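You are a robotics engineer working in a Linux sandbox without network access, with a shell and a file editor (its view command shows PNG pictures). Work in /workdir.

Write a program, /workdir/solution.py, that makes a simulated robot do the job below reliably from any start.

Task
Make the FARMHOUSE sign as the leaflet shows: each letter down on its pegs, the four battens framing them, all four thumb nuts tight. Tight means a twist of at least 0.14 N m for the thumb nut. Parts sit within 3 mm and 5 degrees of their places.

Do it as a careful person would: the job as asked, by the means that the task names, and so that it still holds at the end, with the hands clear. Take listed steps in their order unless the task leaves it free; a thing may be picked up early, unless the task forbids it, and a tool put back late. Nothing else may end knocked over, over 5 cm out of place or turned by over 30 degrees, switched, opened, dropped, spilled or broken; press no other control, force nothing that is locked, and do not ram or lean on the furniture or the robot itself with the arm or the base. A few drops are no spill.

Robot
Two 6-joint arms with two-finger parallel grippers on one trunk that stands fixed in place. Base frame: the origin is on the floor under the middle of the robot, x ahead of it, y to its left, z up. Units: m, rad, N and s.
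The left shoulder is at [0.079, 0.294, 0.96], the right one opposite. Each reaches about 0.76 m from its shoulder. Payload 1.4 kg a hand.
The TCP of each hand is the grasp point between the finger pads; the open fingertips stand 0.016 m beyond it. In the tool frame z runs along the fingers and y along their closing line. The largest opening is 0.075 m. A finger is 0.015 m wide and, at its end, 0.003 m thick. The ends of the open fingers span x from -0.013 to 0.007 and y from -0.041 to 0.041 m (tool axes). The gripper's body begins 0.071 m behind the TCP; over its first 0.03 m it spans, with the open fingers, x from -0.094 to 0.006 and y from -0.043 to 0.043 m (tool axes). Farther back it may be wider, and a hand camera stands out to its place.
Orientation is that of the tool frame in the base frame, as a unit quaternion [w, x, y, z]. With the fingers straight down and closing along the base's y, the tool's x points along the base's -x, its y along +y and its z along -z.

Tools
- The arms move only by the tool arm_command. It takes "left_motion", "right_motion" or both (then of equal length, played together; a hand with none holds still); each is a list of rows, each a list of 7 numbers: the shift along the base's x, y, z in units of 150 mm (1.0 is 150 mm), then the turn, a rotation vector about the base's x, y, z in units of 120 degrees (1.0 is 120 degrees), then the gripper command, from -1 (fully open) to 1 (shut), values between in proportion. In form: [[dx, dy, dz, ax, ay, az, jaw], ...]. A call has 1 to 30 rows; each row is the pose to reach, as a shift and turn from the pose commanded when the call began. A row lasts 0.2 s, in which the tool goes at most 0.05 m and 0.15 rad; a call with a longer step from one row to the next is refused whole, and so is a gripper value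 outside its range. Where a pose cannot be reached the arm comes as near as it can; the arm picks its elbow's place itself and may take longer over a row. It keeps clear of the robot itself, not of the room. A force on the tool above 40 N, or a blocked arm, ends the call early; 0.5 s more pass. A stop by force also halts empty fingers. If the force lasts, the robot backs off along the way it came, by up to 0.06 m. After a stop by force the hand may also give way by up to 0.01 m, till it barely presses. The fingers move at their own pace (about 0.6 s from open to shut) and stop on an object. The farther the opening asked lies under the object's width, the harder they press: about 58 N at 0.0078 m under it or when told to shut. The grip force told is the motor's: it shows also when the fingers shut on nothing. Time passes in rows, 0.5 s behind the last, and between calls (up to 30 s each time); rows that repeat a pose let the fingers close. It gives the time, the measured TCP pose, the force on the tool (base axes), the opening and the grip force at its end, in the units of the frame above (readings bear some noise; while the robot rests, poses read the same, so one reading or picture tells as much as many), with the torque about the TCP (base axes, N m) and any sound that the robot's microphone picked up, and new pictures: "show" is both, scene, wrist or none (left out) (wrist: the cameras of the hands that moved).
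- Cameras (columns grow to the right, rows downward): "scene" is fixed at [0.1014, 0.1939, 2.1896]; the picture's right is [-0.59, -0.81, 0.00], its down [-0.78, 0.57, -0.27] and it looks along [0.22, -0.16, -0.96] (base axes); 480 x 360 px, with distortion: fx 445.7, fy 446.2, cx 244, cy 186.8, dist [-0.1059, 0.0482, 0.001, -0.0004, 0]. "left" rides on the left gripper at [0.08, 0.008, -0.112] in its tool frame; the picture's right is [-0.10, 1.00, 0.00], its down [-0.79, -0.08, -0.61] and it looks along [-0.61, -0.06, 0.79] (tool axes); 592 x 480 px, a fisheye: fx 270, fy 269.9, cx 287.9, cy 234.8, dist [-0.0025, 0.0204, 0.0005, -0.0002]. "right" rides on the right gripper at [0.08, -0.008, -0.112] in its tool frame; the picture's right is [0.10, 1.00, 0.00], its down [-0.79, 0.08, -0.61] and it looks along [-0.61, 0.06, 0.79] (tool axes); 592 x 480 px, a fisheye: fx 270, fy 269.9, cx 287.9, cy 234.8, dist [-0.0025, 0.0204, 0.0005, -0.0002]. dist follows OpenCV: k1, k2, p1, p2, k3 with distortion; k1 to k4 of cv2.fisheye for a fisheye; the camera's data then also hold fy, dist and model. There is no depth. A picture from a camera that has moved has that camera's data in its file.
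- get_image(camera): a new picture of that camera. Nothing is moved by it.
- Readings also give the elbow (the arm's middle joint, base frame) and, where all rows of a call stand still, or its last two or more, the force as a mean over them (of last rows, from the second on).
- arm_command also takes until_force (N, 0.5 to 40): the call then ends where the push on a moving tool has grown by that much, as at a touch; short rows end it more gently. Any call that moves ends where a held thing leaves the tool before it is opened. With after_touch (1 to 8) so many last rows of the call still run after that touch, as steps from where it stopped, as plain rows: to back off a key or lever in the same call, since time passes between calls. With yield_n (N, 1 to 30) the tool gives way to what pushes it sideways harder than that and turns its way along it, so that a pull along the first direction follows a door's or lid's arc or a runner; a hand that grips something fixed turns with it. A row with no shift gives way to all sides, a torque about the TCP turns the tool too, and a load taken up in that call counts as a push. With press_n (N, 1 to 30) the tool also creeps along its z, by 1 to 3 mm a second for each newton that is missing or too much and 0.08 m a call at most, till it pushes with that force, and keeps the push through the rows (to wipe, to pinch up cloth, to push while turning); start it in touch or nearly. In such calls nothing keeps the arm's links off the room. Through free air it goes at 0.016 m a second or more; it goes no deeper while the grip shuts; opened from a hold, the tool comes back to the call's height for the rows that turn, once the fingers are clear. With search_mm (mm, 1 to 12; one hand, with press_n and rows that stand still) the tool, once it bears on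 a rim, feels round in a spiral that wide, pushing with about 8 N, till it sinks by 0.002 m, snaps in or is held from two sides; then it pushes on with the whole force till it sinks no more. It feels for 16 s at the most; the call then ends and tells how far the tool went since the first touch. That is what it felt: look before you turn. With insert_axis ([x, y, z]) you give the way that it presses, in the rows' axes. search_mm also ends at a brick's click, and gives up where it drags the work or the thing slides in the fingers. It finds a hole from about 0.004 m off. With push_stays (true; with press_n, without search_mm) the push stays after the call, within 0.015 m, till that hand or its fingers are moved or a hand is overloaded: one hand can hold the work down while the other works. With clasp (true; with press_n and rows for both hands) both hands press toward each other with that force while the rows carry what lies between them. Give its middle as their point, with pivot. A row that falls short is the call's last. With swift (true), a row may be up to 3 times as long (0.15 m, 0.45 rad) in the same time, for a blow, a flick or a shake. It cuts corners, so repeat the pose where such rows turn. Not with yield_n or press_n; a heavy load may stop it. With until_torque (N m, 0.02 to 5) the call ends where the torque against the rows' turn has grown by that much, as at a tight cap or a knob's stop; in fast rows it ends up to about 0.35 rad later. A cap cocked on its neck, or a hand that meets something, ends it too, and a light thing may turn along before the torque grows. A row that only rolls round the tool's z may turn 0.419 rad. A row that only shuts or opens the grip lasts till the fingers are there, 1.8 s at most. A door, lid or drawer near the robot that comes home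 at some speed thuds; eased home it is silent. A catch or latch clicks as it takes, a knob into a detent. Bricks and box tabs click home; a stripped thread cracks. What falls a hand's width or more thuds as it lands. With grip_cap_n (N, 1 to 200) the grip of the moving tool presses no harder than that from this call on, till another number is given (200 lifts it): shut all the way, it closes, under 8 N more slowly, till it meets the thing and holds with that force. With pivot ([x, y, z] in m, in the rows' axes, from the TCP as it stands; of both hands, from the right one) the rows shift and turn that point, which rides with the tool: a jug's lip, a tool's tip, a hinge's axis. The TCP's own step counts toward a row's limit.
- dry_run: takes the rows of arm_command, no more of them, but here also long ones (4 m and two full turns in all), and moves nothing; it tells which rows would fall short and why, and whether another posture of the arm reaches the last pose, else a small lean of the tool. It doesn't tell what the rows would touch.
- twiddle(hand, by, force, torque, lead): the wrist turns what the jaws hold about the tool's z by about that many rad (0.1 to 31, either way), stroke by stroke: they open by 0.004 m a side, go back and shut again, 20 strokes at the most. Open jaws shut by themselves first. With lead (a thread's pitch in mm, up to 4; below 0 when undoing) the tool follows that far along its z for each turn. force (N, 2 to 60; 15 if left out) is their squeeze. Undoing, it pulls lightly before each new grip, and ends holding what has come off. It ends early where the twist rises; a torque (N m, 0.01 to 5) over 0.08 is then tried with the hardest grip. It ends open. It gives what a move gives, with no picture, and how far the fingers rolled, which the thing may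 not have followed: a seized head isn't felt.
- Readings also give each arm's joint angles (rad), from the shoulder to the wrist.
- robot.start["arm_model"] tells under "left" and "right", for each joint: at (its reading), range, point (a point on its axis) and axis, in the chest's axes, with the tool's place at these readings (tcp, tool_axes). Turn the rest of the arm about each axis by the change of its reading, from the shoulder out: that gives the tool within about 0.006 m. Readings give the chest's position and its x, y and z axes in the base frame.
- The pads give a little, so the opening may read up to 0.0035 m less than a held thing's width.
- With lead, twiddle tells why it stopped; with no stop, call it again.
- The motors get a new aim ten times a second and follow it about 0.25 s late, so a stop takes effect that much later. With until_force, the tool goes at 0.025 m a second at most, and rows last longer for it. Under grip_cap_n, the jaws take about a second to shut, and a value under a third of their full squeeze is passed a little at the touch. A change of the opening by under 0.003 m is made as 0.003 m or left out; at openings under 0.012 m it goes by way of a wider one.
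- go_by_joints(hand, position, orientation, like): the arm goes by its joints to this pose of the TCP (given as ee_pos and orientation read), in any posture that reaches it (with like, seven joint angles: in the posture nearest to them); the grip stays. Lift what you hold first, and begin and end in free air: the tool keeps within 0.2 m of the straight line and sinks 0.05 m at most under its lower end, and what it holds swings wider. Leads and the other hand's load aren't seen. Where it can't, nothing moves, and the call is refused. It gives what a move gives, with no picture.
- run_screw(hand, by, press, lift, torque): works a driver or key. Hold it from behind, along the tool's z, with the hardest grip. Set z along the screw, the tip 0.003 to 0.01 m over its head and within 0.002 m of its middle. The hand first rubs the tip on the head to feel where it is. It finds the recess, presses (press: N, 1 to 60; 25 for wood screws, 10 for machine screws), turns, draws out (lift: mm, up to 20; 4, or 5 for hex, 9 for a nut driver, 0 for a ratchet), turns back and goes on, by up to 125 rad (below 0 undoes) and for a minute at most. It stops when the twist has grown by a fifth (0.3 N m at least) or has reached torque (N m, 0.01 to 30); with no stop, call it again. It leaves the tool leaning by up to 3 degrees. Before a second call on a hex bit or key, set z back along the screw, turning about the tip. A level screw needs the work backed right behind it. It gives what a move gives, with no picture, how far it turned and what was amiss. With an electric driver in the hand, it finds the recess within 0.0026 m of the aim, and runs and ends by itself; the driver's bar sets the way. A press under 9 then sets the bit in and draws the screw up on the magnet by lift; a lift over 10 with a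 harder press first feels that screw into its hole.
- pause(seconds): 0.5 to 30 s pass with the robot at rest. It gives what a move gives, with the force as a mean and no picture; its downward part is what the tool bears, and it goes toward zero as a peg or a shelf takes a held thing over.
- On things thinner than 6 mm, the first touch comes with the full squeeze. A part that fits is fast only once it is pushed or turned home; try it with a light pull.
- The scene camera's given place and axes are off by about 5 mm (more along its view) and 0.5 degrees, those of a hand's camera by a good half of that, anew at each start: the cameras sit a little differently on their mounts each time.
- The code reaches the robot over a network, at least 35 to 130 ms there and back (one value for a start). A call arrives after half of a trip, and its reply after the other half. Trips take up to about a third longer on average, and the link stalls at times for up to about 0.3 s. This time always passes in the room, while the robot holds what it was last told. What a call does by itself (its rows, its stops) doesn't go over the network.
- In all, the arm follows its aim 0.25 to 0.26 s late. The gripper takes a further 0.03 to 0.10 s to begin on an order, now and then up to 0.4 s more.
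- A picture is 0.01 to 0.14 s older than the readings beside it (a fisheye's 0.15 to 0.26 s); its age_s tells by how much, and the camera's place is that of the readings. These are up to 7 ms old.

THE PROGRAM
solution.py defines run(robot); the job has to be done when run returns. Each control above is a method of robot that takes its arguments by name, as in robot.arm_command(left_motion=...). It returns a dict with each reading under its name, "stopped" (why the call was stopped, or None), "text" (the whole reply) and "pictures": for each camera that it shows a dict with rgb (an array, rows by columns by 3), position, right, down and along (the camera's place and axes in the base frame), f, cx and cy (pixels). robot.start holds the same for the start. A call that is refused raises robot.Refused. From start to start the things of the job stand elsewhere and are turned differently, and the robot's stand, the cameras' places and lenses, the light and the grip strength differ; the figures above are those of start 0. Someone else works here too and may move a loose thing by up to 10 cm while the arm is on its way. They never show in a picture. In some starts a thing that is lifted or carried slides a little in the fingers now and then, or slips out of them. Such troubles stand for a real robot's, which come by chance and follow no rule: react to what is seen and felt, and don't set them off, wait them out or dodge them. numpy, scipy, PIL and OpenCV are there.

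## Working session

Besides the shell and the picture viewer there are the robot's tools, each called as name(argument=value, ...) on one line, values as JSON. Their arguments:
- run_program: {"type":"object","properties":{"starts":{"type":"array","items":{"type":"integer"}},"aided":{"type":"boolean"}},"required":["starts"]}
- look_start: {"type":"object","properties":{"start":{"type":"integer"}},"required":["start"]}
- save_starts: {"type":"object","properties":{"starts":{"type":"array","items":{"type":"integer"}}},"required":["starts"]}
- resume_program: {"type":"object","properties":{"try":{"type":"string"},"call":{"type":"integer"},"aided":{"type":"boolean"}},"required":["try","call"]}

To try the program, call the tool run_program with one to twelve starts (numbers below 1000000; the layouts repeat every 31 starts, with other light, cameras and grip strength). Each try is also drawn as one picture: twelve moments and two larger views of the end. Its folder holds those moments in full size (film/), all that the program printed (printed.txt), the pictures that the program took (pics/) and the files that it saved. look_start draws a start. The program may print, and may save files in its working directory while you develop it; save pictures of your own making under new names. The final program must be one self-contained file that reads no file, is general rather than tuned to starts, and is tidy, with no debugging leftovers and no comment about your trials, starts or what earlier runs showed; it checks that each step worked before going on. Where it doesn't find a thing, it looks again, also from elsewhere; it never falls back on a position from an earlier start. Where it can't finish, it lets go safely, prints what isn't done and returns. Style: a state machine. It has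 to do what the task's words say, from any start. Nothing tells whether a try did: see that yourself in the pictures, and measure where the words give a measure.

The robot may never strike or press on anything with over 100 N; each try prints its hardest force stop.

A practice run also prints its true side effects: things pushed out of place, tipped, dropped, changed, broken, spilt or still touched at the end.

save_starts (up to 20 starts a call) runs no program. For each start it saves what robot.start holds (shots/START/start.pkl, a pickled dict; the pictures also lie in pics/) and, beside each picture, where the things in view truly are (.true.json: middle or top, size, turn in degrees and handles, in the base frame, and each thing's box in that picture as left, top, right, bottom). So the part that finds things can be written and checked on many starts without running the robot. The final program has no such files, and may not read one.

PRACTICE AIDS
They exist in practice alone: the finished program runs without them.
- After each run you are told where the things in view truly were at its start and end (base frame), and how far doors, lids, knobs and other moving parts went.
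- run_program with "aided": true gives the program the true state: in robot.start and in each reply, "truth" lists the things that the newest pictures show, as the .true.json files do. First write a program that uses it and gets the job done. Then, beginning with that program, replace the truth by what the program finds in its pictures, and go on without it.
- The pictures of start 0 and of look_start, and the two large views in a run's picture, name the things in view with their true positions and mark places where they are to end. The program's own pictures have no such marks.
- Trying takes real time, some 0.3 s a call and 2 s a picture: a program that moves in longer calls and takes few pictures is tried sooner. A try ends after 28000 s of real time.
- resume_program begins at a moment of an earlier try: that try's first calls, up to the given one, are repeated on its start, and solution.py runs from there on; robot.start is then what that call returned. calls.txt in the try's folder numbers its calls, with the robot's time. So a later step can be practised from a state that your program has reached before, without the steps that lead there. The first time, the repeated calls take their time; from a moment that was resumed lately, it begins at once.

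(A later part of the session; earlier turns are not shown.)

```bash
cd /workdir; cat src/p3*.py src/p7*.py
```

```text
# ---------------------------------------------------------------- pictures

def sample(image, pixels):
    grid = pixels.astype(np.float32).reshape(len(pixels), -1, 2)
    values = cv2.remap(image, grid[..., 0], grid[..., 1], cv2.INTER_CUBIC)
    return values.reshape(pixels.shape[:-1] + image.shape[2:])


class Fit:
    """A pose found in a picture, with the share of its edges that agree and their number."""

    def __init__(self, pose, share=0.0, count=0, information=None, closeness=0.0):
        self.pose, self.share, self.count, self.information = pose, share, count, information
        self.closeness = closeness

    @property
    def merit(self):
        """Edges that agree, less twice those that do not."""
        return self.count * (3 - 2 / max(self.share, 0.01))


class View:
    """A picture of a hand camera, with the pose of the tool that carries the camera."""

    def __init__(self, picture, tool, mount, opening, gains):
        self.lens = picture
        self.tool, self.mount, self.opening = tool, mount, opening
        self.rgb = cv2.GaussianBlur(np.asarray(picture["rgb"], np.float32), (0, 0), 0.6) * np.float32(gains)
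        self.level = cv2.GaussianBlur(self.rgb.mean(2), (0, 0), 1.5) + 15

    @property
    def camera(self):
        return self.tool @ self.mount

    @property
    def eye(self):
        return self.camera[:3, 3]

    def project(self, points):
        """Pixels of points in the camera's frame."""
        k = self.lens["dist"]
        off = np.hypot(points[..., 0], points[..., 1]) + 1e-12
        angle = np.arctan2(off, points[..., 2])
        a2 = angle * angle
        scale = angle * (1 + a2 * (k[0] + a2 * (k[1] + a2 * (k[2] + a2 * k[3])))) / off
        return np.stack([points[..., 0] * scale * self.lens["f"] + self.lens["cx"],
                         points[..., 1] * scale * self.lens["fy"] + self.lens["cy"]], -1)

    def pixels(self, points):
        return self.project(apply(inverse(self.camera), points))

    def inside(self, pixels, margin=4):
        rows, columns = self.rgb.shape[:2]
        u, v = pixels[..., 0], pixels[..., 1]
        return ((u > margin) & (u < columns - margin) & (v > margin) & (v < rows - margin)
                & (np.hypot(u - self.lens["cx"], v - self.lens["cy"]) < 1.11 * self.lens["f"] - margin))

    def past_fingers(self, points, margin=0.01):
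        """Which points, in the tool's frame, the hand does not hide."""
        eye = self.mount[:3, 3]

        def bearing(p):
            d = p - eye
            return np.arctan2(-d[..., 0], d[..., 2]), d[..., 1] / (np.hypot(d[..., 0], d[..., 2]) + 1e-9)

        ahead, across = bearing(points)
        free = ahead < 50 * DEG
        for sign in (1, -1):
            lines = [bearing((line * MM + [0, self.opening / 2, 0]) * [1, sign, 1])
                     for line in (FINGER_BACK, FINGER_PAD, FINGER_BACK * [1, 0, 1])]
            spans = np.array([np.interp(ahead, *line) for line in lines])
            beyond = np.maximum(sign * points[..., 1], sign * eye[1]) > self.opening / 2 - 2 * MM
            free &= ~(beyond & (ahead > lines[0][0][0] - margin) & (across > spans.min(0) - margin)
                      & (across < spans.max(0) + margin))
        return free

    def shows(self, points, solids=()):
        """Which points lie in the picture, hidden neither by the hand nor by (shape, pose) solids."""
        seen = self.inside(self.pixels(points)) & self.past_fingers(apply(inverse(self.tool), points))
        for shape, pose in solids:
            which = np.flatnonzero(seen)
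            start, eye = apply(inverse(pose), points[which]), apply(inverse(pose), self.eye)
            way = unit(eye - start)
            reach = shape.radius + shape.height
            near = norm(np.cross(start, way), axis=1) < reach
            which, start, way = which[near], start[near], way[near]
            rise = np.where(np.abs(way[:, 2]) < 0.2, 0.2, way[:, 2])
            heights = np.linspace(-0.5, 0.5, 9) * shape.height
            along = np.maximum((heights - start[:, 2:]) / rise[:, None], 0)
            seen[which] = shape.gap(start[:, None] + along[..., None] * way[:, None]).min(1) > 1.5 * MM
        return seen

    def visible_edges(self, edges, pose, solids=()):
        """The edges of a thing at a pose that are in sight; edges is a function of the eye's place."""
        own = edges(apply(inverse(pose), self.eye))
        return own[self.shows(apply(pose, own[:, :3]), solids)]

    def search(self, edges, X, reach):
        """Looks across each edge, at X in the camera's frame, for the step in its channel."""
        points = apply(X, edges[:, :3])
        at = self.project(points)
        along = unit(self.project(points + 1e-4 * edges[:, 3:6] @ X[:3, :3].T) - at)
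        across = np.c_[-along[:, 1], along[:, 0]]
        steps = np.arange(-reach - 1.5, reach + 1.6, 0.5)
        lines = at[:, None] + steps[None, :, None] * across[:, None]
        colours = sum(sample(self.rgb, lines + offset * along[:, None]) for offset in (-1, 0, 1)) / 3
        change, steps = colours[:, 4:] - colours[:, :-4], steps[2:-2]
        channels = edges[:, 6].astype(int)
        slope = np.einsum("nsc,nc->ns", change, CHANNELS[channels])
        slope[channels == ANY] = norm(change[channels == ANY] @ ANY_CHANGE.T, axis=2)
        peak = (slope[:, 1:-1] >= slope[:, :-2]) & (slope[:, 1:-1] >= slope[:, 2:])
        merit = np.where(peak, slope[:, 1:-1], 0) * np.exp(-0.5 * (steps[1:-1] / reach) ** 2)
        best, row = merit.argmax(1) + 1, np.arange(len(edges))
        a, b, c = slope[row, best - 1], slope[row, best], slope[row, best + 1]
        offset = steps[best] + np.clip(0.25 * (a - c) / np.minimum(a - 2 * b + c, -1e-6), -0.5, 0.5)
        found = at + offset[:, None] * across
        contrast = b / np.maximum(sample(self.level, found[:, None])[:, 0], 15)
        weight = np.clip(contrast / 0.12, 0, 1) * (contrast > 0.04) * peak[row, best - 1] * self.inside(found)
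        return found, across, weight

    def align(self, edges, X, prior, reaches, start=None):
        """Moves edges from X in the camera's frame onto the picture; prior weighs the move."""
        pose = X if start is None else start
        if len(edges) < 8:
            return Fit(pose, information=np.zeros((6, 6)))
        points = edges[:, :3]
        families = edges[:, 6:7] == np.unique(edges[:, 6])
        swell = np.zeros(families.shape[1])
        stiffness = np.diag(np.r_[np.zeros(6), np.full(len(swell), 4.0)])
        stiffness[:6, :6] = prior
        for reach in reaches:
            found, across, weight = self.search(edges, pose, reach)
            for step in range(3):
                seen = apply(pose, points)
                at = self.project(seen)
                slopes = np.stack([((self.project(seen + 1e-5 * axis) - at) * across).sum(1) / 1e-5
                                   for axis in pose[:3, :3].T], 1)
                J = np.c_[slopes, np.cross(points, slopes), families]
                error = ((found - at) * across).sum(1) - families @ swell
                spread = max(0.4, 0.35 * reach * 0.65 ** step)
                w = weight / (1 + (error / spread) ** 2) ** 1.5 / max(0.7, spread) ** 2
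                H = J.T @ (J * w[:, None])
                d = np.linalg.solve(H + stiffness, J.T @ (w * error) - stiffness @ np.r_[six(inverse(X) @ pose), swell])
                pose, swell = pose @ small(d), swell + d[6:]
        agree = (np.abs(error) < 0.9) & (weight > 0)
        information = H[:6, :6] - H[:6, 6:] @ np.linalg.solve((H + stiffness)[6:, 6:], H[6:, :6])
        return Fit(pose, agree.mean(), int(agree.sum()), information, np.mean(weight / (1 + (error / 0.5) ** 2)))

    def fit(self, edges, pose, spread, reaches, solids=(), start=None):
        """Fits edges near a pose; spread is its doubt, in its own axes."""
        to_camera = inverse(self.camera)
        prior = np.diag(1 / np.square(spread))
        fit = Fit(pose if start is None else start)
        for part in (reaches[:-2], reaches[-2:]):
            if len(part):
                shown = self.visible_edges(edges, fit.pose, solids)
                fit = self.align(shown, to_camera @ pose, prior, part, to_camera @ fit.pose)
                fit.pose = self.camera @ fit.pose
        return fit

    def from_above(self, xs, ys, z):
        """The picture laid onto a level grid, and where that grid is in sight."""
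        x, y = np.meshgrid(xs, ys)
        points = np.stack([x, y, np.full_like(x, z)], -1)
        pixels = self.pixels(points)
        seen = self.inside(pixels) & self.past_fingers(apply(inverse(self.tool), points), 0.02)
        return sample(self.rgb, pixels), seen


# ---------------------------------------------------------------- looking and moving over the table

IN_HAND = np.array([3 * MM, 3 * MM, 3 * MM, 0.1, 0.1, 0.1])
ON_STUDS = np.array([1.5 * MM, 1.5 * MM, 1.5 * MM, 0.004, 0.004, 0.004])
NUT_IN_HAND = np.array([3 * MM, 0.5 * MM, 0.1 * MM, 0.002, 0.002, 0.002])
SURVEY = [(0.1, -0.125), (0.28, -0.125), (0.41, -0.06), (0.41, 0.08), (0.36, 0.22), (0.17, 0.15), (0.2, 0.28),
          (0.5, 0.18), (0.5, -0.1), (0.0, 0.0), (0.2, 0.0)]


class Cell:
    """The robot at its table: pictures tied to the board, and moves that keep clear of things."""

    def __init__(self, robot):
        self.body = Body(robot)
        self.calibration = self.body.calibration
        self.arms = list(self.body.arms.values())
        self.table = Table()
        self.planner = Planner(self.table, self.arms)
        self.parked = set()
        self.load, self.held = None, {}

    def see(self, arm, learn=True):
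        """A picture, with its tool's pose fitted to the board where that is in sight."""
        view = self.body.look(arm)
        doubt = self.calibration.doubt(arm.side, arm.q, arm.way)
        if np.trace(doubt[3:, 3:]) > 0.03 ** 2:
            view.tool = self.calibration.board @ arm.tool
            board = find_board(view, self.calibration.state[2])
            view.tool = arm.tool if board is None else inverse(board) @ view.tool
            doubt = doubt if board is None else 100 * MODEL_DOUBT
        fit = self.tie(arm, view, doubt)
        if not view.tied and arm.gains is not None and (np.abs(view.tool[:3, 3]) < (0.33, 0.09, 0.1)).all():
            fit = self.find_pushed_board(arm, view)
        if view.tied:
            view.tool = fit.pose
            if learn:
                self.calibration.update(arm.side, arm.q, arm.way, fit.pose, fit.information)
            if arm.gains is None:
                arm.gains = colour_gains(view)
        view.to_arm = inverse(view.tool) @ arm.tool
        return view

    def tie(self, arm, view, doubt, reaches=(8, 5, 3, 2, 2)):
        if arm in self.held:
            self.load.pose = view.tool @ self.held[arm]
        fit = fit_board(view, 4 * doubt, reaches, self.table.solids(), self.table.landmarks())
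        view.tied = fit.share > 0.6 and fit.count > 80
        return fit

    def find_pushed_board(self, arm, view):
        """Fits a board that has been pushed aside, from guesses ever farther out; loose parts have stayed behind."""
        calibration, before = self.calibration, self.calibration.board
        covariance = calibration.covariance.copy()
        calibration.loosen_board(7 * MM)
        doubt = calibration.doubt(arm.side, arm.q, arm.way)
        for count in range(450):
            yaw = (count % 3 - 1) * 0.3 * DEG * np.sqrt(count)
            view.tool = frame(turn(UP * yaw) @ arm.tool[:3, :3], arm.tool[:3, 3] + 3.5 * MM * spiral(count))
            fit = self.tie(arm, view, doubt, (8, 8, 6, 4, 3, 2, 2))
            if fit.share > 0.8 and fit.count > 150:
                calibration.loosen_board(30 * MM)
                calibration.update(arm.side, arm.q, arm.way, fit.pose, fit.information)
                for part in self.table.parts:
                    if part.pose is not None and part.place is None:
                        part.pose = inverse(calibration.board) @ before @ part.pose
                return fit
        calibration.covariance, view.tool, view.tied = covariance, arm.tool, False
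        return None

    def measure(self, view, part, pose, spread=LYING):
        """Fits a part near a pose, or gives None; a batten's hole counts for or against a fit."""
        shape, others = part.shape, self.table.solids(but=part)
        if shape is NUT:
            return self.measure_nut(view, part, pose, others)
        by_hole = isinstance(shape, Batten) and spread is not ON_STUDS
        plane = view.tool[:3, [0, 2, 1]] if part is self.load else np.eye(3)

        def credit(fit):
            contrast = hole_contrast(view, shape, fit.pose, 0.3) if by_hole else 0.3
            return np.interp(contrast, (0.15, 0.3, 0.8), (-0.3, 0, 0.25)) if fit.count > 25 else -1

        def starts():
            yield pose
            yield fit_lying(view, shape, pose, others).pose
            for slide in np.array([3.5, -3.5, 7, -7, 11, -11]) * MM:
                for axis in view.tool[:3, :3].T:
                    yield shift(*(slide * axis)) @ pose
            yield from lengthwise(best.pose) * by_hole
            if best.share + credit(best) < 0.8 + 0.15 * by_hole:
                for count in range(6, 40):
                    yield fit_lying(view, shape, shift(*(plane @ spiral(count) * 4 * MM)) @ pose, others).pose
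                yield from lengthwise(best.pose) * by_hole

        best = Fit(pose)
        for start in starts():
            fit = view.fit(shape.close_edges, pose, spread, (6, 4, 2, 2), others, start=start)
            best = max(best, fit, key=lambda fit: fit.merit + 200 * credit(fit))
            if best.share + credit(best) > 0.92 + 0.25 * by_hole:
                break
        return best if best.share + credit(best) > 0.8 else None

    def measure_nut(self, view, part, pose, others):
        """A held nut shows little of itself: the grip tells its height, and the opening vouches where no fit does."""
        if part is not self.load:
            fit = fit_nut_nearby(view, pose, others)
            return fit if fit.share > 0.55 and fit.count > 20 else None
        farther = shift(*(NUT.NEARER * unit((pose[:3, 3] - view.eye) * [1, 1, 0])))
        fit = view.fit(NUT.edges, inverse(farther) @ pose, NUT_IN_HAND, (8, 5, 3, 2, 2), others)
        if fit.share > 0.6 and fit.count > 8:
            fit.pose = farther @ fit.pose
            return fit
        return Fit(pose) if abs(view.opening - NUT.WIDTH) < 4 * MM else None

    def locate(self, part, arms, spread=LYING, just_seen=False):
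        """Measures a part with the cameras of the hands that are at it, and gives their views."""
        views, poses = {}, {}
        for arm in arms:
            views[arm] = self.see(arm, learn=len(self.held) < 2)
            guess = views[arm].tool @ self.held[arm] if self.held else part.pose
            fit = self.measure(views[arm], part, guess, spread) or (just_seen and Fit(guess))
            if not fit:
                raise Lost(part)
            poses[arm] = fit.pose
        part.pose = fit.pose
        if len(arms) == 2:
            ends = {self.end_of(arm, pose): pose for arm, pose in poses.items()}
            a, b = (apply(ends[end], np.r_[part.shape.holes[end], 0]) for end in (0, 1))
            across = unit(np.cross(ends[0][:3, 2] + ends[1][:3, 2], b - a))
            part.pose = frame(np.c_[unit(b - a), across, np.cross(unit(b - a), across)], (a + b) / 2)
        for arm in self.held.keys() & views.keys():
            self.held[arm] = inverse(views[arm].tool) @ part.pose
        return views

    @staticmethod
    def end_of(arm, pose):
        """Which of a long batten's two holes is on this arm's side."""
        return int(pose[0, 0] * arm.outward > 0)

    def check_neighbours(self, view, part):
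        """Measures the loose parts in sight near a part again, and forgets those that are gone."""
        for other in self.table.parts:
            if other is part or other.pose is None or other.place is not None or other.shape in (LONG, NUT):
                continue
            if norm(other.pose[:3, 3] - part.pose[:3, 3]) < 0.1:
                shown = view.visible_edges(other.shape.edges, other.pose, self.table.solids(but=other))
                if len(shown) > 0.7 * len(other.shape.edges(apply(inverse(other.pose), view.eye))):
                    fit = self.measure(view, other, other.pose)
                    if fit:
                        other.pose = fit.pose

    def outline(self, arm):
        """Points of the hand and of what it holds, in the tool's frame."""
        points = hand_points(arm.opening)
        if arm not in self.held:
            return points
        return np.vstack([points, apply(self.held[arm], self.load.shape.rim)])

    def route(self, arm, goal):
        """True joint angles that lead up, across and down to a pose."""
        points, solids = self.outline(arm), self.table.solids(but=self.load) + PINS
        for height in (28 * MM, 42 * MM, 60 * MM) if arm in self.held else (60 * MM,):
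            def raised(tool):
                rise = max(height - apply(tool, points)[:, 2].min(), 0)
                return arm.within_reach(shift(-max(over_the_wall(tool), 0), 0, rise) @ tool)

            start, end = arm.joints_for(raised(arm.tool)), arm.joints_for(raised(goal))
            tools = [raised(arm.tool_at(joints)) for joints in np.linspace(start, end, 40)]
            if min(gap_to(solids, apply(tool, points)) for tool in tools) > 10 * MM:
                break
        steps = np.array([six(inverse(A) @ B) for A, B in zip(tools, tools[1:])])
        rows = np.r_[0, np.cumsum(np.maximum(norm(steps[:, :3], axis=1) / 0.038, norm(steps[:, 3:], axis=1) / 0.118))]
        picks = np.interp(np.linspace(0, rows[-1], int(rows[-1]) + 2), rows, np.arange(40))
        across = [arm.joints_for(between(tools[min(int(i), 38)], tools[min(int(i), 38) + 1], i - min(int(i), 38)))
                  for i in picks]
        return arm.line(arm.tool, tools[0], 0.025) + across + across[-1:] + arm.line(tools[-1], arm.within_reach(goal), 0.025)

    def make_way(self, busy):
        for arm in self.arms:
            if arm not in busy:
                self.park(arm)

    def travel(self, goals):
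        """Takes arms to their poses, after the arm that has none has made way."""
        self.make_way(goals)
        self.parked -= set(goals)
        self.body.follow({arm: self.route(arm, goal) for arm, goal in goals.items()})

    def park(self, arm):
        if arm not in self.parked:
            rest = inverse(self.calibration.board) @ frame(pointing(0), (0.33, -0.41 * arm.outward, 0.94))
            self.body.follow({arm: self.route(arm, rest)})
            self.parked.add(arm)

    def look_at(self, arm, spot, distance, yaw=None):
        tool = self.planner.viewpoint(arm, np.asarray(spot), distance, yaw)
        if tool is None:
            return None
        self.travel({arm: tool})
        return self.see(arm)
```

```bash
cd /workdir; cat src/p8*.py
```

```text
# ---------------------------------------------------------------- the job

ENGAGE = {"letter": PEG_HEIGHT, "short batten": STUD_HEIGHT, "long batten": STUD_HEIGHT - LONG.height / 2,
          "nut": STUD_HEIGHT - LONG.height}
CLOSE, TOLERANCE = 19 * MM, 1.1 * MM
PRESS = -5 * UP
AWKWARD = 5
MOST_FAILURES, MOST_TROUBLES = 12, 90
STROKE_OPENING = NUT.WIDTH + 16 * MM
LOOSE_TURNS, TWIST = 4.2, 0.27


class Job:
    """The state machine: each state is a method that returns the next one."""

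    def __init__(self, robot):
        self.robot = robot
        self.cell = Cell(robot)
        self.body, self.table, self.planner = self.cell.body, self.cell.table, self.cell.planner
        self.plan = self.pull = None
        self.attempts, self.pinned, self.grasps = 0, set(), {}
        self.aims, self.origins = {}, {}
        self.troubles = self.surveys = 0

    def run(self, state):
        while state:
            try:
                state = state()
            except (Trouble, self.robot.Refused) as trouble:
                print(f"{state.__name__}: {trouble}")
                self.troubles += 1
                state = self.recover if self.troubles < MOST_TROUBLES + 10 else None

    def wake(self):
        """Finds the board with each hand's camera."""
        for arm in self.cell.arms:
            self.body.take_command(arm)
            for x, y in ((0.33, 0.15), (0.4, 0.1), (0.28, 0.1)):
                if self.cell.see(arm).tied:
                    break
                self.cell.travel({arm: inverse(self.cell.calibration.board)
                                  @ frame(pointing(0), (x, -y * arm.outward, 0.97))})
            else:
                print("The board is not in sight.")
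                return self.finish
        return self.calibrate

    def calibrate(self):
        """Looks at the board in several postures, which tells how far each arm's readings are off."""
        for arm in self.cell.arms:
            side = arm.outward
            for x, distance, yaw in ((0.18, 0.28, 0), (0.2, 0.22, 55), (0.12, 0.2, -30), (0.18, 0.2, 90)):
                self.cell.look_at(arm, (side * x, -0.01, 0), distance, (90 + side * yaw) * DEG)
        return self.survey

    def survey(self):
        """Looks over the table until no part is missing, each time from other places."""
        aside = 0.045 * unit(spiral(self.surveys))
        self.surveys += 1
        for spots, wanted in ((SURVEY[:6], self.table.parts), (SURVEY[6:], self.table.open_parts())):
            for arm in self.cell.arms[::-1]:
                for x, y in spots:
                    spot = aside + (arm.outward * x, y, MAT_Z)
                    view = any(part.pose is None for part in wanted) and self.cell.look_at(arm, spot, 0.22)
                    if view:
                        self.table.search(view, spot, 0.14)
        for part in self.table.open_parts():
            part.failures += 3 * (part.pose is None)
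        return self.choose

    def seek(self):
        """Looks for the missing parts where they were last seen, then everywhere."""
        for part in self.table.missing():
            for distance, yaw, end in ((0.26, None, 0.2), (0.22, 150 * DEG, -0.2), (0.22, 30 * DEG, 0.2)):
                if part.pose is None and part.last_seen is not None:
                    spot = np.r_[part.last_seen[:2] + (end * (part.shape is LONG), 0), MAT_Z]
                    arm = min(self.cell.arms, key=lambda arm: -arm.outward * spot[0])
                    view = self.cell.look_at(arm, spot, distance, yaw)
                    for floor in (MAT_Z, 8 * MM):
                        if view and part.pose is None:
                            self.table.search(view, spot, 0.15, floor)
            part.last_seen = None
        return self.survey if any(part.pose is None for part in self.table.open_parts()) else self.choose

    def choose(self):
        """Picks the next part of the present step and plans its way."""
        parts = self.table.open_parts()
        if self.troubles > MOST_TROUBLES or any(part.failures > MOST_FAILURES for part in parts):
            return self.finish
        if not parts:
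            return self.tighten
        known = [part for part in parts if part.pose is not None]
        if len(known) < len(parts):
            return self.seek
        for part in known:
            part.pose = resting(part.shape, part.pose)
        if known[0].shape is NUT:
            return self.choose_nut
        known.sort(key=lambda part: part.pose[1, 3] if part.shape is LONG else abs(PLACES[part.shape][0][0, 3]))
        for part in known:
            self.plan = self.planner.direct(part, part.pose)
            if self.plan and self.plan.cost < 2 + part.failures:
                return self.vet
        self.plan = min(filter(None, map(self.planner.plan, known)), key=lambda plan: plan.cost, default=None)
        for part in known:
            pull = self.planner.pull_long if part.shape is LONG else self.planner.pull_flat
            self.pull = (not self.plan or self.plan.cost > AWKWARD - part.failures) and pull(part)
            if self.pull:
                self.plan = Plan(part, {}, part.pose, None, 0)
                return self.drag
        return self.vet if self.plan else self.doubt

    def doubt(self):
        """Has the parts for which no way was found sought and measured anew."""
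        for part in self.table.open_parts():
            part.failures += 3
            part.forget()
        return self.choose

    def choose_nut(self):
        """Picks the nut that lies nearest to a free stud, and plans its way once it is known how it lies."""
        def distance(part):
            return min(norm(place[:2, 3] - part.pose[:2, 3]) for place in self.table.free_places(NUT))

        part = min(self.table.open_parts(), key=lambda part: distance(part) + 0.05 * part.failures)
        for place in self.table.free_places(NUT):
            if norm((place[:3, 3] - part.pose[:3, 3]) * [1, 1, 0.5]) < 8 * MM:
                part.pose = part.place = place
                return self.choose
        self.plan = Plan(part, {}, part.pose, None, 0)
        self.pull = self.planner.pull_nut(part)
        if self.pull:
            return self.drag
        if not part.inspected:
            return self.inspect
        self.plan = self.planner.plan(part)
        if not self.plan:
            part.failures += 2
            part.forget()
        return self.vet if self.plan else self.choose

    def drag(self):
        """Brings a part that lies too far away nearer, with shut fingers."""
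        part, planned, (tools, way), aims = self.plan.part, self.plan.goal, self.pull, {}
        self.cell.travel({arm: shift(z=HOVER) @ tool for arm, tool in tools.items()})
        self.body.jaws(dict.fromkeys(tools, 0.0))
        views = self.cell.locate(part, tools)
        for arm, tool in tools.items():
            if part.shape is NUT:
                part.pose = frame(planned[:3, :3], resting(NUT, part.pose, views[arm].eye)[:3, 3])
            miss = (part.pose @ inverse(planned) @ tool - tool)[:3, 3] * [1, 1, part.shape is not NUT]
            if norm(miss[:2]) > 12 * MM:
                raise Trouble(f"the {part.shape.name} lies otherwise than planned")
            aims[arm] = shift(*miss) @ tool @ views[arm].to_arm
        self.body.settle({arm: shift(z=12 * MM) @ aim for arm, aim in aims.items()}, 3 * MM)
        self.body.move({arm: shift(z=-2 * MM) @ aim for arm, aim in aims.items()}, 0.004, free=False)
        if part.shape is LONG:
            self.body.follow({arm: self.planner.clasp(arm, way) for arm in aims}, free=False)
        else:
            self.body.move({arm: shift(*way) @ arm.tool for arm in aims}, 0.005, bearing=-3 * UP)
            self.body.relax(aims)
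        self.body.move({arm: shift(z=HOVER + 10 * MM) @ arm.tool for arm in aims}, 0.01, free=False)
        part.pose = shift(*(0.8 * way)) @ part.pose
        part.failures += 1
        part.forget()
        return self.choose

    def inspect(self):
        """Looks at a nut from several sides till it is plain which way up it lies."""
        part, sights, total, clearest = self.plan.part, [], 0, (0, None)
        for _ in range(4):
            arm, tool = self.planner.side_view(part, sights) or (None, None)
            if arm is None:
                break
            self.cell.travel({arm: tool})
            self.body.jaws({arm: STROKE_OPENING})
            view = self.cell.see(arm)
            sights.append(unit(view.eye - part.pose[:3, 3]))
            fits = fit_nut_all_ways(view, part.pose[:3, 3], self.table.solids(but=part))
            closeness = max(fit.closeness for fit in fits)
            if closeness > 0.5:
                axes = np.array([fit.pose[:3, 2] for fit in fits])
                likeness = np.array([nut_likeness(view, fit) for fit in fits])
                end_on = abs(axes[likeness.argmax()] @ sights[-1]) > 0.8
                weight = ramp(closeness, 0.5, 0.75) ** 2 * (0.1 if end_on else 1)
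                total = total + weight * (likeness + 0.08 * axes @ part.laid_axis)
                clearest = max(clearest, (weight, fits), key=lambda pair: pair[0])
                if total.max() > total[axes @ axes[total.argmax()] < np.cos(45 * DEG)].max() + 0.15:
                    break
            elif not clearest[1] and len(sights) > 1:
                raise Lost(part)
        if clearest[1]:
            part.pose = resting(NUT, clearest[1][total.argmax()].pose)
        part.inspected = True
        return self.choose

    def vet(self):
        """Has the robot confirm that it can take the plan's poses."""
        plan = self.plan
        self.cell.make_way(plan.holds)
        for arm, hold in plan.holds.items():
            for tool in (plan.part.pose @ hold.coming, plan.goal @ hold.tool):
                if not self.body.allows(arm, tool) or not self.body.allows(arm, shift(z=HOVER) @ tool):
                    return self.choose
        return self.approach

    def approach(self):
        """Brings the open hands over the part and measures it from there."""
        part, holds = self.plan.part, self.plan.holds
        planned = part.pose
        self.cell.travel({arm: shift(z=HOVER) @ planned @ hold.coming for arm, hold in holds.items()})
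        self.body.jaws({arm: hold.opening for arm, hold in holds.items()})
        for height in (CLOSE, 0):
            views = self.cell.locate(part, holds, just_seen=part.shape is NUT and not height)
            if part.shape is NUT:
                part.pose = frame(planned[:3, :3], part.pose[:3, 3])
            for arm, hold in holds.items():
                if height:
                    self.cell.check_neighbours(views[arm], part)
                change = six(inverse(planned @ hold.coming) @ part.pose @ hold.coming)
                if norm(change[:3]) > 12 * MM or norm(change[3:]) > 10 * DEG:
                    raise Trouble(f"the {part.shape.name} lies otherwise than planned")
            self.aims = {arm: shift(z=height) @ part.pose @ hold.coming @ views[arm].to_arm for arm, hold in holds.items()}
            if not height and any(norm((aim - arm.tool)[:2, 3]) > 3 * MM for arm, aim in self.aims.items()):
                self.body.move({arm: shift(z=CLOSE) @ aim for arm, aim in self.aims.items()}, 0.004)
            self.body.settle(self.aims, 2.5 * MM + height / 4)
        return self.grip

    def grip(self):
        """Shuts the fingers, lifts the part a little and measures how it sits in them."""
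        part, holds = self.plan.part, self.plan.holds
        pressed = {arm: aim for arm, aim in self.aims.items() if holds[arm].pressed}
        rolls = bool(pressed) and part.shape is not NUT
        if rolls:
            self.body.jaws({arm: hold.width + 14 * MM for arm, hold in holds.items()})
        if pressed:
            self.body.move({arm: shift(z=-(2 + 3 * rolls) * MM) @ aim for arm, aim in pressed.items()}, 0.003, push=-3 * UP)
        if any(arm.tool[2, 3] > aim[2, 3] + 9 * MM for arm, aim in self.aims.items()):
            raise Trouble(f"the fingers stand on the {part.shape.name}")
        aims = self.aims | {arm: shift(z=arm.tool[2, 3] - aim[2, 3]) @ aim for arm, aim in pressed.items()}
        misses = {arm: six(inverse(aims[arm]) @ arm.tool) * [1, 0, 1, 0, 1, 0] for arm in holds}
        self.origins = self.aims
        for squeeze in (7, 200) if rolls else (200,):
            self.body.jaws(dict.fromkeys(holds, 0.0), squeeze)
        if any(abs(arm.opening - hold.width) > 8 * MM for arm, hold in holds.items()):
            raise Trouble(f"the fingers missed the {part.shape.name}")
        self.cell.load = part
        self.cell.held = {arm: inverse(hold.tool @ small(misses[arm])) for arm, hold in holds.items()}
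        self.body.move({arm: shift(z=25 * MM) @ arm.tool for arm in holds}, 0.01, free=False)
        self.attempts, self.pinned, self.grasps = 0, set(), {}
        return self.carry

    @property
    def loose(self):
        """The arms that hold a part which is not on its pins at their end."""
        return [arm for arm in self.cell.held if arm not in self.pinned]

    def sight_load(self):
        """Measures the held part, and keeps for each arm the tool's pose in that part's frame."""
        cell = self.cell
        views = cell.locate(cell.load, self.loose, IN_HAND)
        self.grasps |= {arm: inverse(cell.held[arm]) @ view.to_arm for arm, view in views.items()}

    def tools_for(self, pose):
        return {arm: pose @ grasp for arm, grasp in self.grasps.items()}

    def carry(self):
        """Takes the part over its goal."""
        plan = self.plan
        self.sight_load()
        for arm, grasp in self.cell.held.items():
            tool = shift(z=GIVE * (plan.part.shape is NUT)) @ plan.goal @ inverse(grasp)
            if np.isinf(self.planner.crowding(plan.part, plan.goal, tool, arm.opening - 3 * MM, 1.5 * GIVE)):
                raise Trouble(f"the {plan.part.shape.name} sits otherwise in the fingers than planned")
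        self.take_over(shift(z=10 * MM + (0 if plan.place is None else ENGAGE[plan.part.shape.kind])) @ plan.goal)
        return self.lay_down if plan.place is None else self.align

    def take_over(self, above):
        if len(self.grasps) == 1:
            self.cell.travel(self.tools_for(above))
            return
        height = STUD_HEIGHT + 18 * MM + LONG.height / 2
        for pose in (self.cell.load.pose, above):
            self.body.move(self.tools_for(shift(z=height - pose[2, 3]) @ pose), 0.012, free=False)

    def lay_down(self):
        """Sets the part down at its stop on the mat."""
        for height, push in ((6 * MM, None), (0, -1.5 * UP)):
            self.sight_load()
            self.body.move(self.tools_for(shift(z=height) @ self.plan.goal), 0.005, free=False, push=push)
        return self.release

    def holes(self, pose, arm):
        """The lower ends of the held part's holes at a pose; of a long batten, the one at this arm's end."""
        shape = self.plan.part.shape
< truncated lines 296-298 >
...shape.holes, -shape.height / 2))

    def align(self):
        """Steers the holes over their pegs or studs, just above the tips. A nut that did not come up is on its stud."""
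        part = self.plan.part
        stray = 0.4 * MM * np.clip(self.attempts - 1, 0, 3) if part.shape is NUT else 1.2 * MM * (self.attempts > 0)
        tips = shift(*(stray * unit(spiral(self.attempts)) + UP * ENGAGE[part.shape.kind])) @ self.plan.goal
        for step in range(6):
            self.sight_load()
            miss = part.pose[:3, 3] - tips[:3, 3]
            if part.shape is NUT and self.attempts and not step and miss[2] < 0.5 * MM and norm(miss[:2]) < 4 * MM:
                self.pinned = set(self.grasps)
                break
            if self.steer(tips, TOLERANCE + 0.25 * MM * max(step - 1, 0)):
                break
        else:
            self.sight_load()
        return self.engage if part.shape is NUT else self.insert

    def steer(self, tips, tolerance):
        """Corrects the hands so that the shoulders alone will lower the holes onto the tips; True if they are there."""
        pose, rates, misses, slopes, coarse = self.plan.part.pose, {}, {}, {}, False
        for arm in self.loose:
            holes = self.holes(pose, arm)
            rates[arm] = arm.rates(holes.mean(0))
            slopes[arm] = rates[arm][:3, 1] / rates[arm][2, 1]
            errors = self.holes(tips, arm) - holes
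            height = -errors[:, 2].mean()
            misses[arm] = (errors + slopes[arm] * height)[:, :2]
            coarse |= not 1.5 * MM < height < 7 * MM or np.ptp(errors[:, 2]) > 2.5 * MM
        if self.plan.part.shape is LONG:
            along = np.mean([miss[0, 0] for miss in misses.values()]) * (not self.pinned)
            misses = {arm: np.array([[along, miss[0, 1]]]) for arm, miss in misses.items()}
        worst = max(norm(miss, axis=1).max() for miss in misses.values())
        if coarse or worst > 5 * MM:
            self.body.move({arm: self.hover(arm, shift(*(slope * 4 * MM)) @ tips) for arm, slope in slopes.items()},
                           0.003, free=len(self.grasps) == 1)
        elif worst > tolerance:
            paths = {}
            for arm, own in rates.items():
                wanted = np.r_[misses[arm].mean(0), wrap(yaw_of(tips) - yaw_of(pose))]
                wrist = np.r_[own[:2] - np.outer(slopes[arm][:2], own[2]), own[5:]][:, 3:]
                paths[arm] = [arm.joints + np.r_[0, 0, 0, np.linalg.solve(wrist, 0.8 * wanted)]]
            self.body.follow(paths, free=len(self.grasps) == 1)
        else:
            return True
        return False

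    def hover(self, arm, pose):
        """The tool's pose for the held part at a pose; a batten with one end on its stud only swings about that."""
        if not self.pinned:
            return pose @ self.grasps[arm]
        way = self.holes(pose, arm)[0] - self.holes(self.plan.part.pose, arm)[0]
        return shift(0, *way[1:]) @ arm.tool

    def at_tips(self):
        """The tools' poses with the holes at the tips of their pins."""
        return self.tools_for(shift(z=ENGAGE[self.plan.part.shape.kind]) @ self.plan.goal)

    def press_on(self, arms, beyond=0.0):
        """Lowers the holes onto the tips and presses lightly."""
        over, paths = self.at_tips(), {}
        for arm in arms:
            drop = min(over[arm][2, 3] - arm.tool[2, 3], -0.5 * MM) - beyond
            rate = arm.rates(self.holes(self.plan.part.pose, arm).mean(0))[2, 1]
            paths[arm] = list(np.linspace(arm.joints, arm.joints + np.eye(6)[1] * drop / rate, 4)[1:])
        self.body.follow(paths, push=PRESS)

    def all_pinned(self):
        """Notes the hands that have sunk below the tips."""
        self.pinned |= {arm for arm, tool in self.at_tips().items() if arm.tool[2, 3] < tool[2, 3] - 4.5 * MM}
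        return len(self.pinned) == len(self.grasps)

    def insert(self):
        """Presses the holes onto their pins; a part that stands on the tips is stirred."""
        alone = len(self.grasps) == 1
        self.press_on(self.loose)
        for force in (1.5, 2.2) if self.plan.part.shape.kind == "letter" else (2.2,):
            if not self.all_pinned():
                self.body.stir(self.loose, force, 0.12 * force * alone)
        return self.retry if not self.all_pinned() else self.seat if alone else self.interlock

    def seat(self):
        """Pushes a part down along its pins, and eases it where it catches."""
        (arm, home), = self.tools_for(self.plan.goal).items()
        for force in (0, 2, 3.2):
            if force:
                self.body.move({arm: shift(z=2 * MM) @ arm.tool}, 0.003, push=PRESS / 2)
                self.body.stir([arm], force)
            self.body.move({arm: home}, 0.004, push=PRESS)
            if arm.tool[2, 3] < home[2, 3] + ENGAGE[self.plan.part.shape.kind] / 3.5:
                return self.release
        self.pinned = set()
        return self.retry

    def interlock(self):
        """Pushes a long batten down between the short ones, bearing aside so that its laps clear their steps."""
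        home, outward = self.tools_for(self.plan.goal), np.sign(self.plan.goal[1, 3])
        for along, across in ((0, 1.5), (0, 2.5), (2, 1.5), (-2, 1.5), (0, -1), (3, 2.5), (-3, 2.5)):
            self.body.move(home, 0.004, push=PRESS, bearing=(along, outward * across, 0))
            if all(arm.tool[2, 3] < tool[2, 3] + 4 * MM for arm, tool in home.items()):
                return self.release
            self.body.relax(home)
            self.body.move({arm: shift(z=3 * MM) @ arm.tool for arm in home}, 0.003, free=False)
        self.pinned = set()
        return self.retry

    def engage(self):
        """Sets the nut over its stud. Where it comes to stand on the tip, that tells how it sits in the fingers."""
        cell, part = self.cell, self.plan.part
        (arm,) = self.grasps
        self.press_on([arm], 2 * MM)
        for force in (0, min(1.5 + 0.3 * self.attempts, 3)):
            if force:
                self.body.stir([arm], force)
            view = cell.locate(part, [arm], IN_HAND)[arm]
            if not view.tied:
                raise Trouble("the board does not show where it should be")
            miss = part.pose[:3, 3] - self.plan.place[:3, 3]
            if miss[2] < ENGAGE["nut"] - 2.5 * MM or self.pinned:
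                self.grasps = {arm: inverse(cell.held[arm]) @ view.to_arm}
                return self.start_thread if norm(miss[:2]) < 4 * MM or self.pinned else self.retry
        if miss[2] > ENGAGE["nut"] - 0.8 * MM:
            sight = part.pose[:3, 3] - view.eye
            depth = max(ENGAGE["nut"] - miss[2], -8 * MM)
            cell.held[arm] = inverse(view.tool) @ shift(*(sight * depth / sight[2])) @ part.pose
        return self.retry

    def start_thread(self):
        """Gives the nut a first turn under a light push."""
        cell, plan = self.cell, self.plan
        (arm, grasp), = self.grasps.items()
        path = self.planner.swing(arm, plan.place, grasp, arm.tool[2, 3] - 3 * MM, NUT_YAW)
        self.body.follow({arm: path[::-1]}, free=False)
        self.body.relax([arm])
        plan.part.pose, plan.part.place, plan.part.failures = plan.place, plan.place, 0
        cell.held, cell.load = {}, None
        return self.run_down

    def strokes(self, arm, part, turns, squeeze):
        """Turns a nut stroke by stroke, with a grip so light that it slips once the nut is seated."""
        path = self.planner.stroke(arm, part)
        for _ in range(max(round(turns * 2 * np.pi / max(path[-1][5] - path[0][5], 1)), 1)):
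            self.body.stroke(arm, path, STROKE_OPENING, squeeze)
            if arm.opening < NUT.WIDTH - 5 * MM:
                raise Trouble("the thumb nut slipped out of the fingers")
        self.body.jaws({arm: STROKE_OPENING})
        return path

    def run_down(self):
        """Runs the nut down to just above the batten, so that the frame stays level for the other nuts."""
        (arm,) = self.grasps
        self.strokes(arm, self.plan.part, LOOSE_TURNS, 15)
        self.body.move({arm: shift(z=HOVER) @ arm.tool}, 0.01)
        self.cell.calibration.loosen_board(1 * MM)
        return self.choose

    def tighten(self):
        """Runs the next nut home and tightens it; each is gone over again once the others are tight."""
        loose = [part for part in self.table.parts if part.shape is NUT and part.rounds < 2 and part.failures <= MOST_FAILURES]
        if not loose:
            return self.finish
        part = min(loose, key=lambda part: (part.rounds, part.place[0, 3] * (-1) ** part.rounds))
        self.plan = Plan(part, {}, part.place, part.place, 0)
        arm = max(self.cell.arms, key=lambda arm: arm.outward * part.place[0, 3])
        path, may_be_seated = self.planner.stroke(arm, part), part.rounds or part.failures
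        start = arm.tool_at(path[:5][-1 if may_be_seated else 0])
        self.cell.travel({arm: shift(z=HOVER) @ start})
        self.body.jaws({arm: STROKE_OPENING})
        self.body.move({arm: start @ self.cell.see(arm).to_arm}, 0.007)
        for turns in (0 if may_be_seated else 1.9, 0.7, 1.3, 2):
            if turns:
                self.body.follow({arm: path[:1]}, free=False)
                path = self.strokes(arm, part, turns, 25)
                self.body.follow({arm: path[:5]}, free=False)
            if self.wrench(arm, part, max(-arm.twist, 0.11) + TWIST):
                part.rounds += 1
                break
        else:
            part.failures += 3
        self.body.move({arm: shift(z=HOVER) @ arm.tool}, 0.01)
        self.cell.calibration.loosen_board(1 * MM)
        return self.tighten

    def wrench(self, arm, part, twist):
        """Turns a nut on with the hardest grip, in small steps; True if the wrist comes to bear that twist."""
        self.body.jaws({arm: 0.0})
        if arm.opening < NUT.WIDTH - 5 * MM:
            raise Lost(part) if part.failures > 3 else Trouble("the fingers missed the thumb nut")
        start, step = arm.q[5], 0.035
        while arm.twist < twist and start - arm.q[5] < 1.1 and step < 0.2:
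            before = arm.q[5]
            turning = np.linalg.solve(arm.rates(part.place[:3, 3]), [0, 0, 0, 0, 0, -step])
            self.body.send({arm: [arm.command + turning] * 2})
            step = 0.035 + (before - arm.q[5]) * (1.5 if arm.twist < twist - TWIST / 2 else 0.6)
        reached = arm.twist >= twist
        self.body.relax([arm])
        self.body.jaws({arm: STROKE_OPENING})
        return reached

    def retry(self):
        """Lifts the holes that have not gone on back over the tips."""
        over = self.at_tips()
        self.body.move({arm: shift(z=12 * MM) @ over[arm] for arm in self.loose}, 0.005, free=False)
        self.attempts += 1
        if self.attempts > 7:
            raise Trouble(f"the {self.plan.part.shape.name} does not go onto its pins")
        return self.align

    def release(self):
        """Lets go and draws the hands up."""
        cell, arms = self.cell, list(self.cell.held)
        self.body.relax(arms)
        self.body.jaws({arm: min(arm.opening + 8 * MM, FULL_OPENING) for arm in arms})
        cell.load.pose = self.plan.goal
        cell.load, cell.held = None, {}
        self.body.move({arm: shift(z=HOVER) @ arm.tool for arm in arms}, 0.01)
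        return self.check

    def check(self):
        """Measures where the part has come to lie."""
        part, goal = self.plan.part, self.plan.goal
        part.failures += self.plan.place is None
        if part.shape is NUT:
            part.pose, part.inspected, part.laid_axis = resting(NUT, goal), False, goal[:3, 2]
            return self.choose
        on_studs = self.plan.place is not None and isinstance(part.shape, Batten)
        self.cell.locate(part, self.plan.holds, ON_STUDS if on_studs else LYING)
        self.cell.calibration.loosen_board(0.5 * MM)
        if self.plan.place is not None:
            misses = np.vstack([self.holes(part.pose, arm) - self.holes(goal, arm) for arm in self.plan.holds])
            if norm(misses * [1, 1, 0.6], axis=1).max() > (2.5 + on_studs) * MM:
                raise Trouble(f"the {part.shape.name} is not down on its place")
            part.pose, part.place = goal, self.plan.place
        return self.choose

    def recover(self):
        """Frees the hands after a step that did not work."""
        cell = self.cell
        if self.plan:
            self.plan.part.failures += 1
            self.planner.tried += [(arm.side, aim) for arm, aim in self.aims.items()]
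        self.aims = {}
        if cell.held and min(arm.opening for arm in cell.held) > 8 * MM:
            return self.put_back if self.origins else self.set_down
        return self.let_go

    def put_back(self):
        """Takes a part that is still in the fingers back to where it was picked up."""
        origins, self.origins = self.origins, {}
        self.body.move({arm: shift(z=HOVER) @ arm.tool for arm in origins}, 0.01, free=False)
        if len(origins) == 1:
            self.cell.travel({arm: shift(z=20 * MM) @ tool for arm, tool in origins.items()})
        else:
            self.body.move({arm: shift(z=HOVER + 20 * MM) @ tool for arm, tool in origins.items()}, free=False)
        self.body.move({arm: shift(z=-2 * MM) @ tool for arm, tool in origins.items()}, 0.004, free=False)
        return self.let_go

    def set_down(self):
        """Lowers a part that cannot be taken back onto whatever lies under it."""
        cell = self.cell
        held, cell.held = cell.held, {}
        drop = MAT_Z - min(apply(arm.tool @ grasp, cell.load.shape.rim)[:, 2].min() for arm, grasp in held.items())
        self.body.move({arm: shift(z=drop) @ arm.tool for arm in held}, 0.005, free=False)
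        return self.let_go

    def let_go(self):
        """Opens the fingers and draws the hands up; what they held has to be found again."""
        cell = self.cell
        busy = [arm for arm in cell.arms if arm not in cell.parked]
        if cell.load:
            cell.load.pose = frame(at=np.mean([arm.tool[:3, 3] for arm in busy], 0))
            cell.load.forget()
        cell.load, cell.held = None, {}
        for arm in busy:
            if arm.jaw > 0.9:
                self.body.relax([arm])
                self.body.jaws({arm: min(arm.opening + 10 * MM, FULL_OPENING)})
        for arm in busy:
            if arm.tool[2, 3] < 60 * MM:
                self.body.move({arm: shift(z=HOVER) @ arm.tool})
        return self.choose

    def finish(self):
        """Clears the hands and tells what is not done."""
        for arm in self.cell.arms:
            self.cell.park(arm)
        left = [part.shape.name for part in self.table.parts if part.place is None or part.shape is NUT and not part.rounds]
        print("Not done: " + ", ".join(left) if left else "The sign is finished.")
        return None


def run(robot):
    job = Job(robot)
    job.run(job.wake)
```

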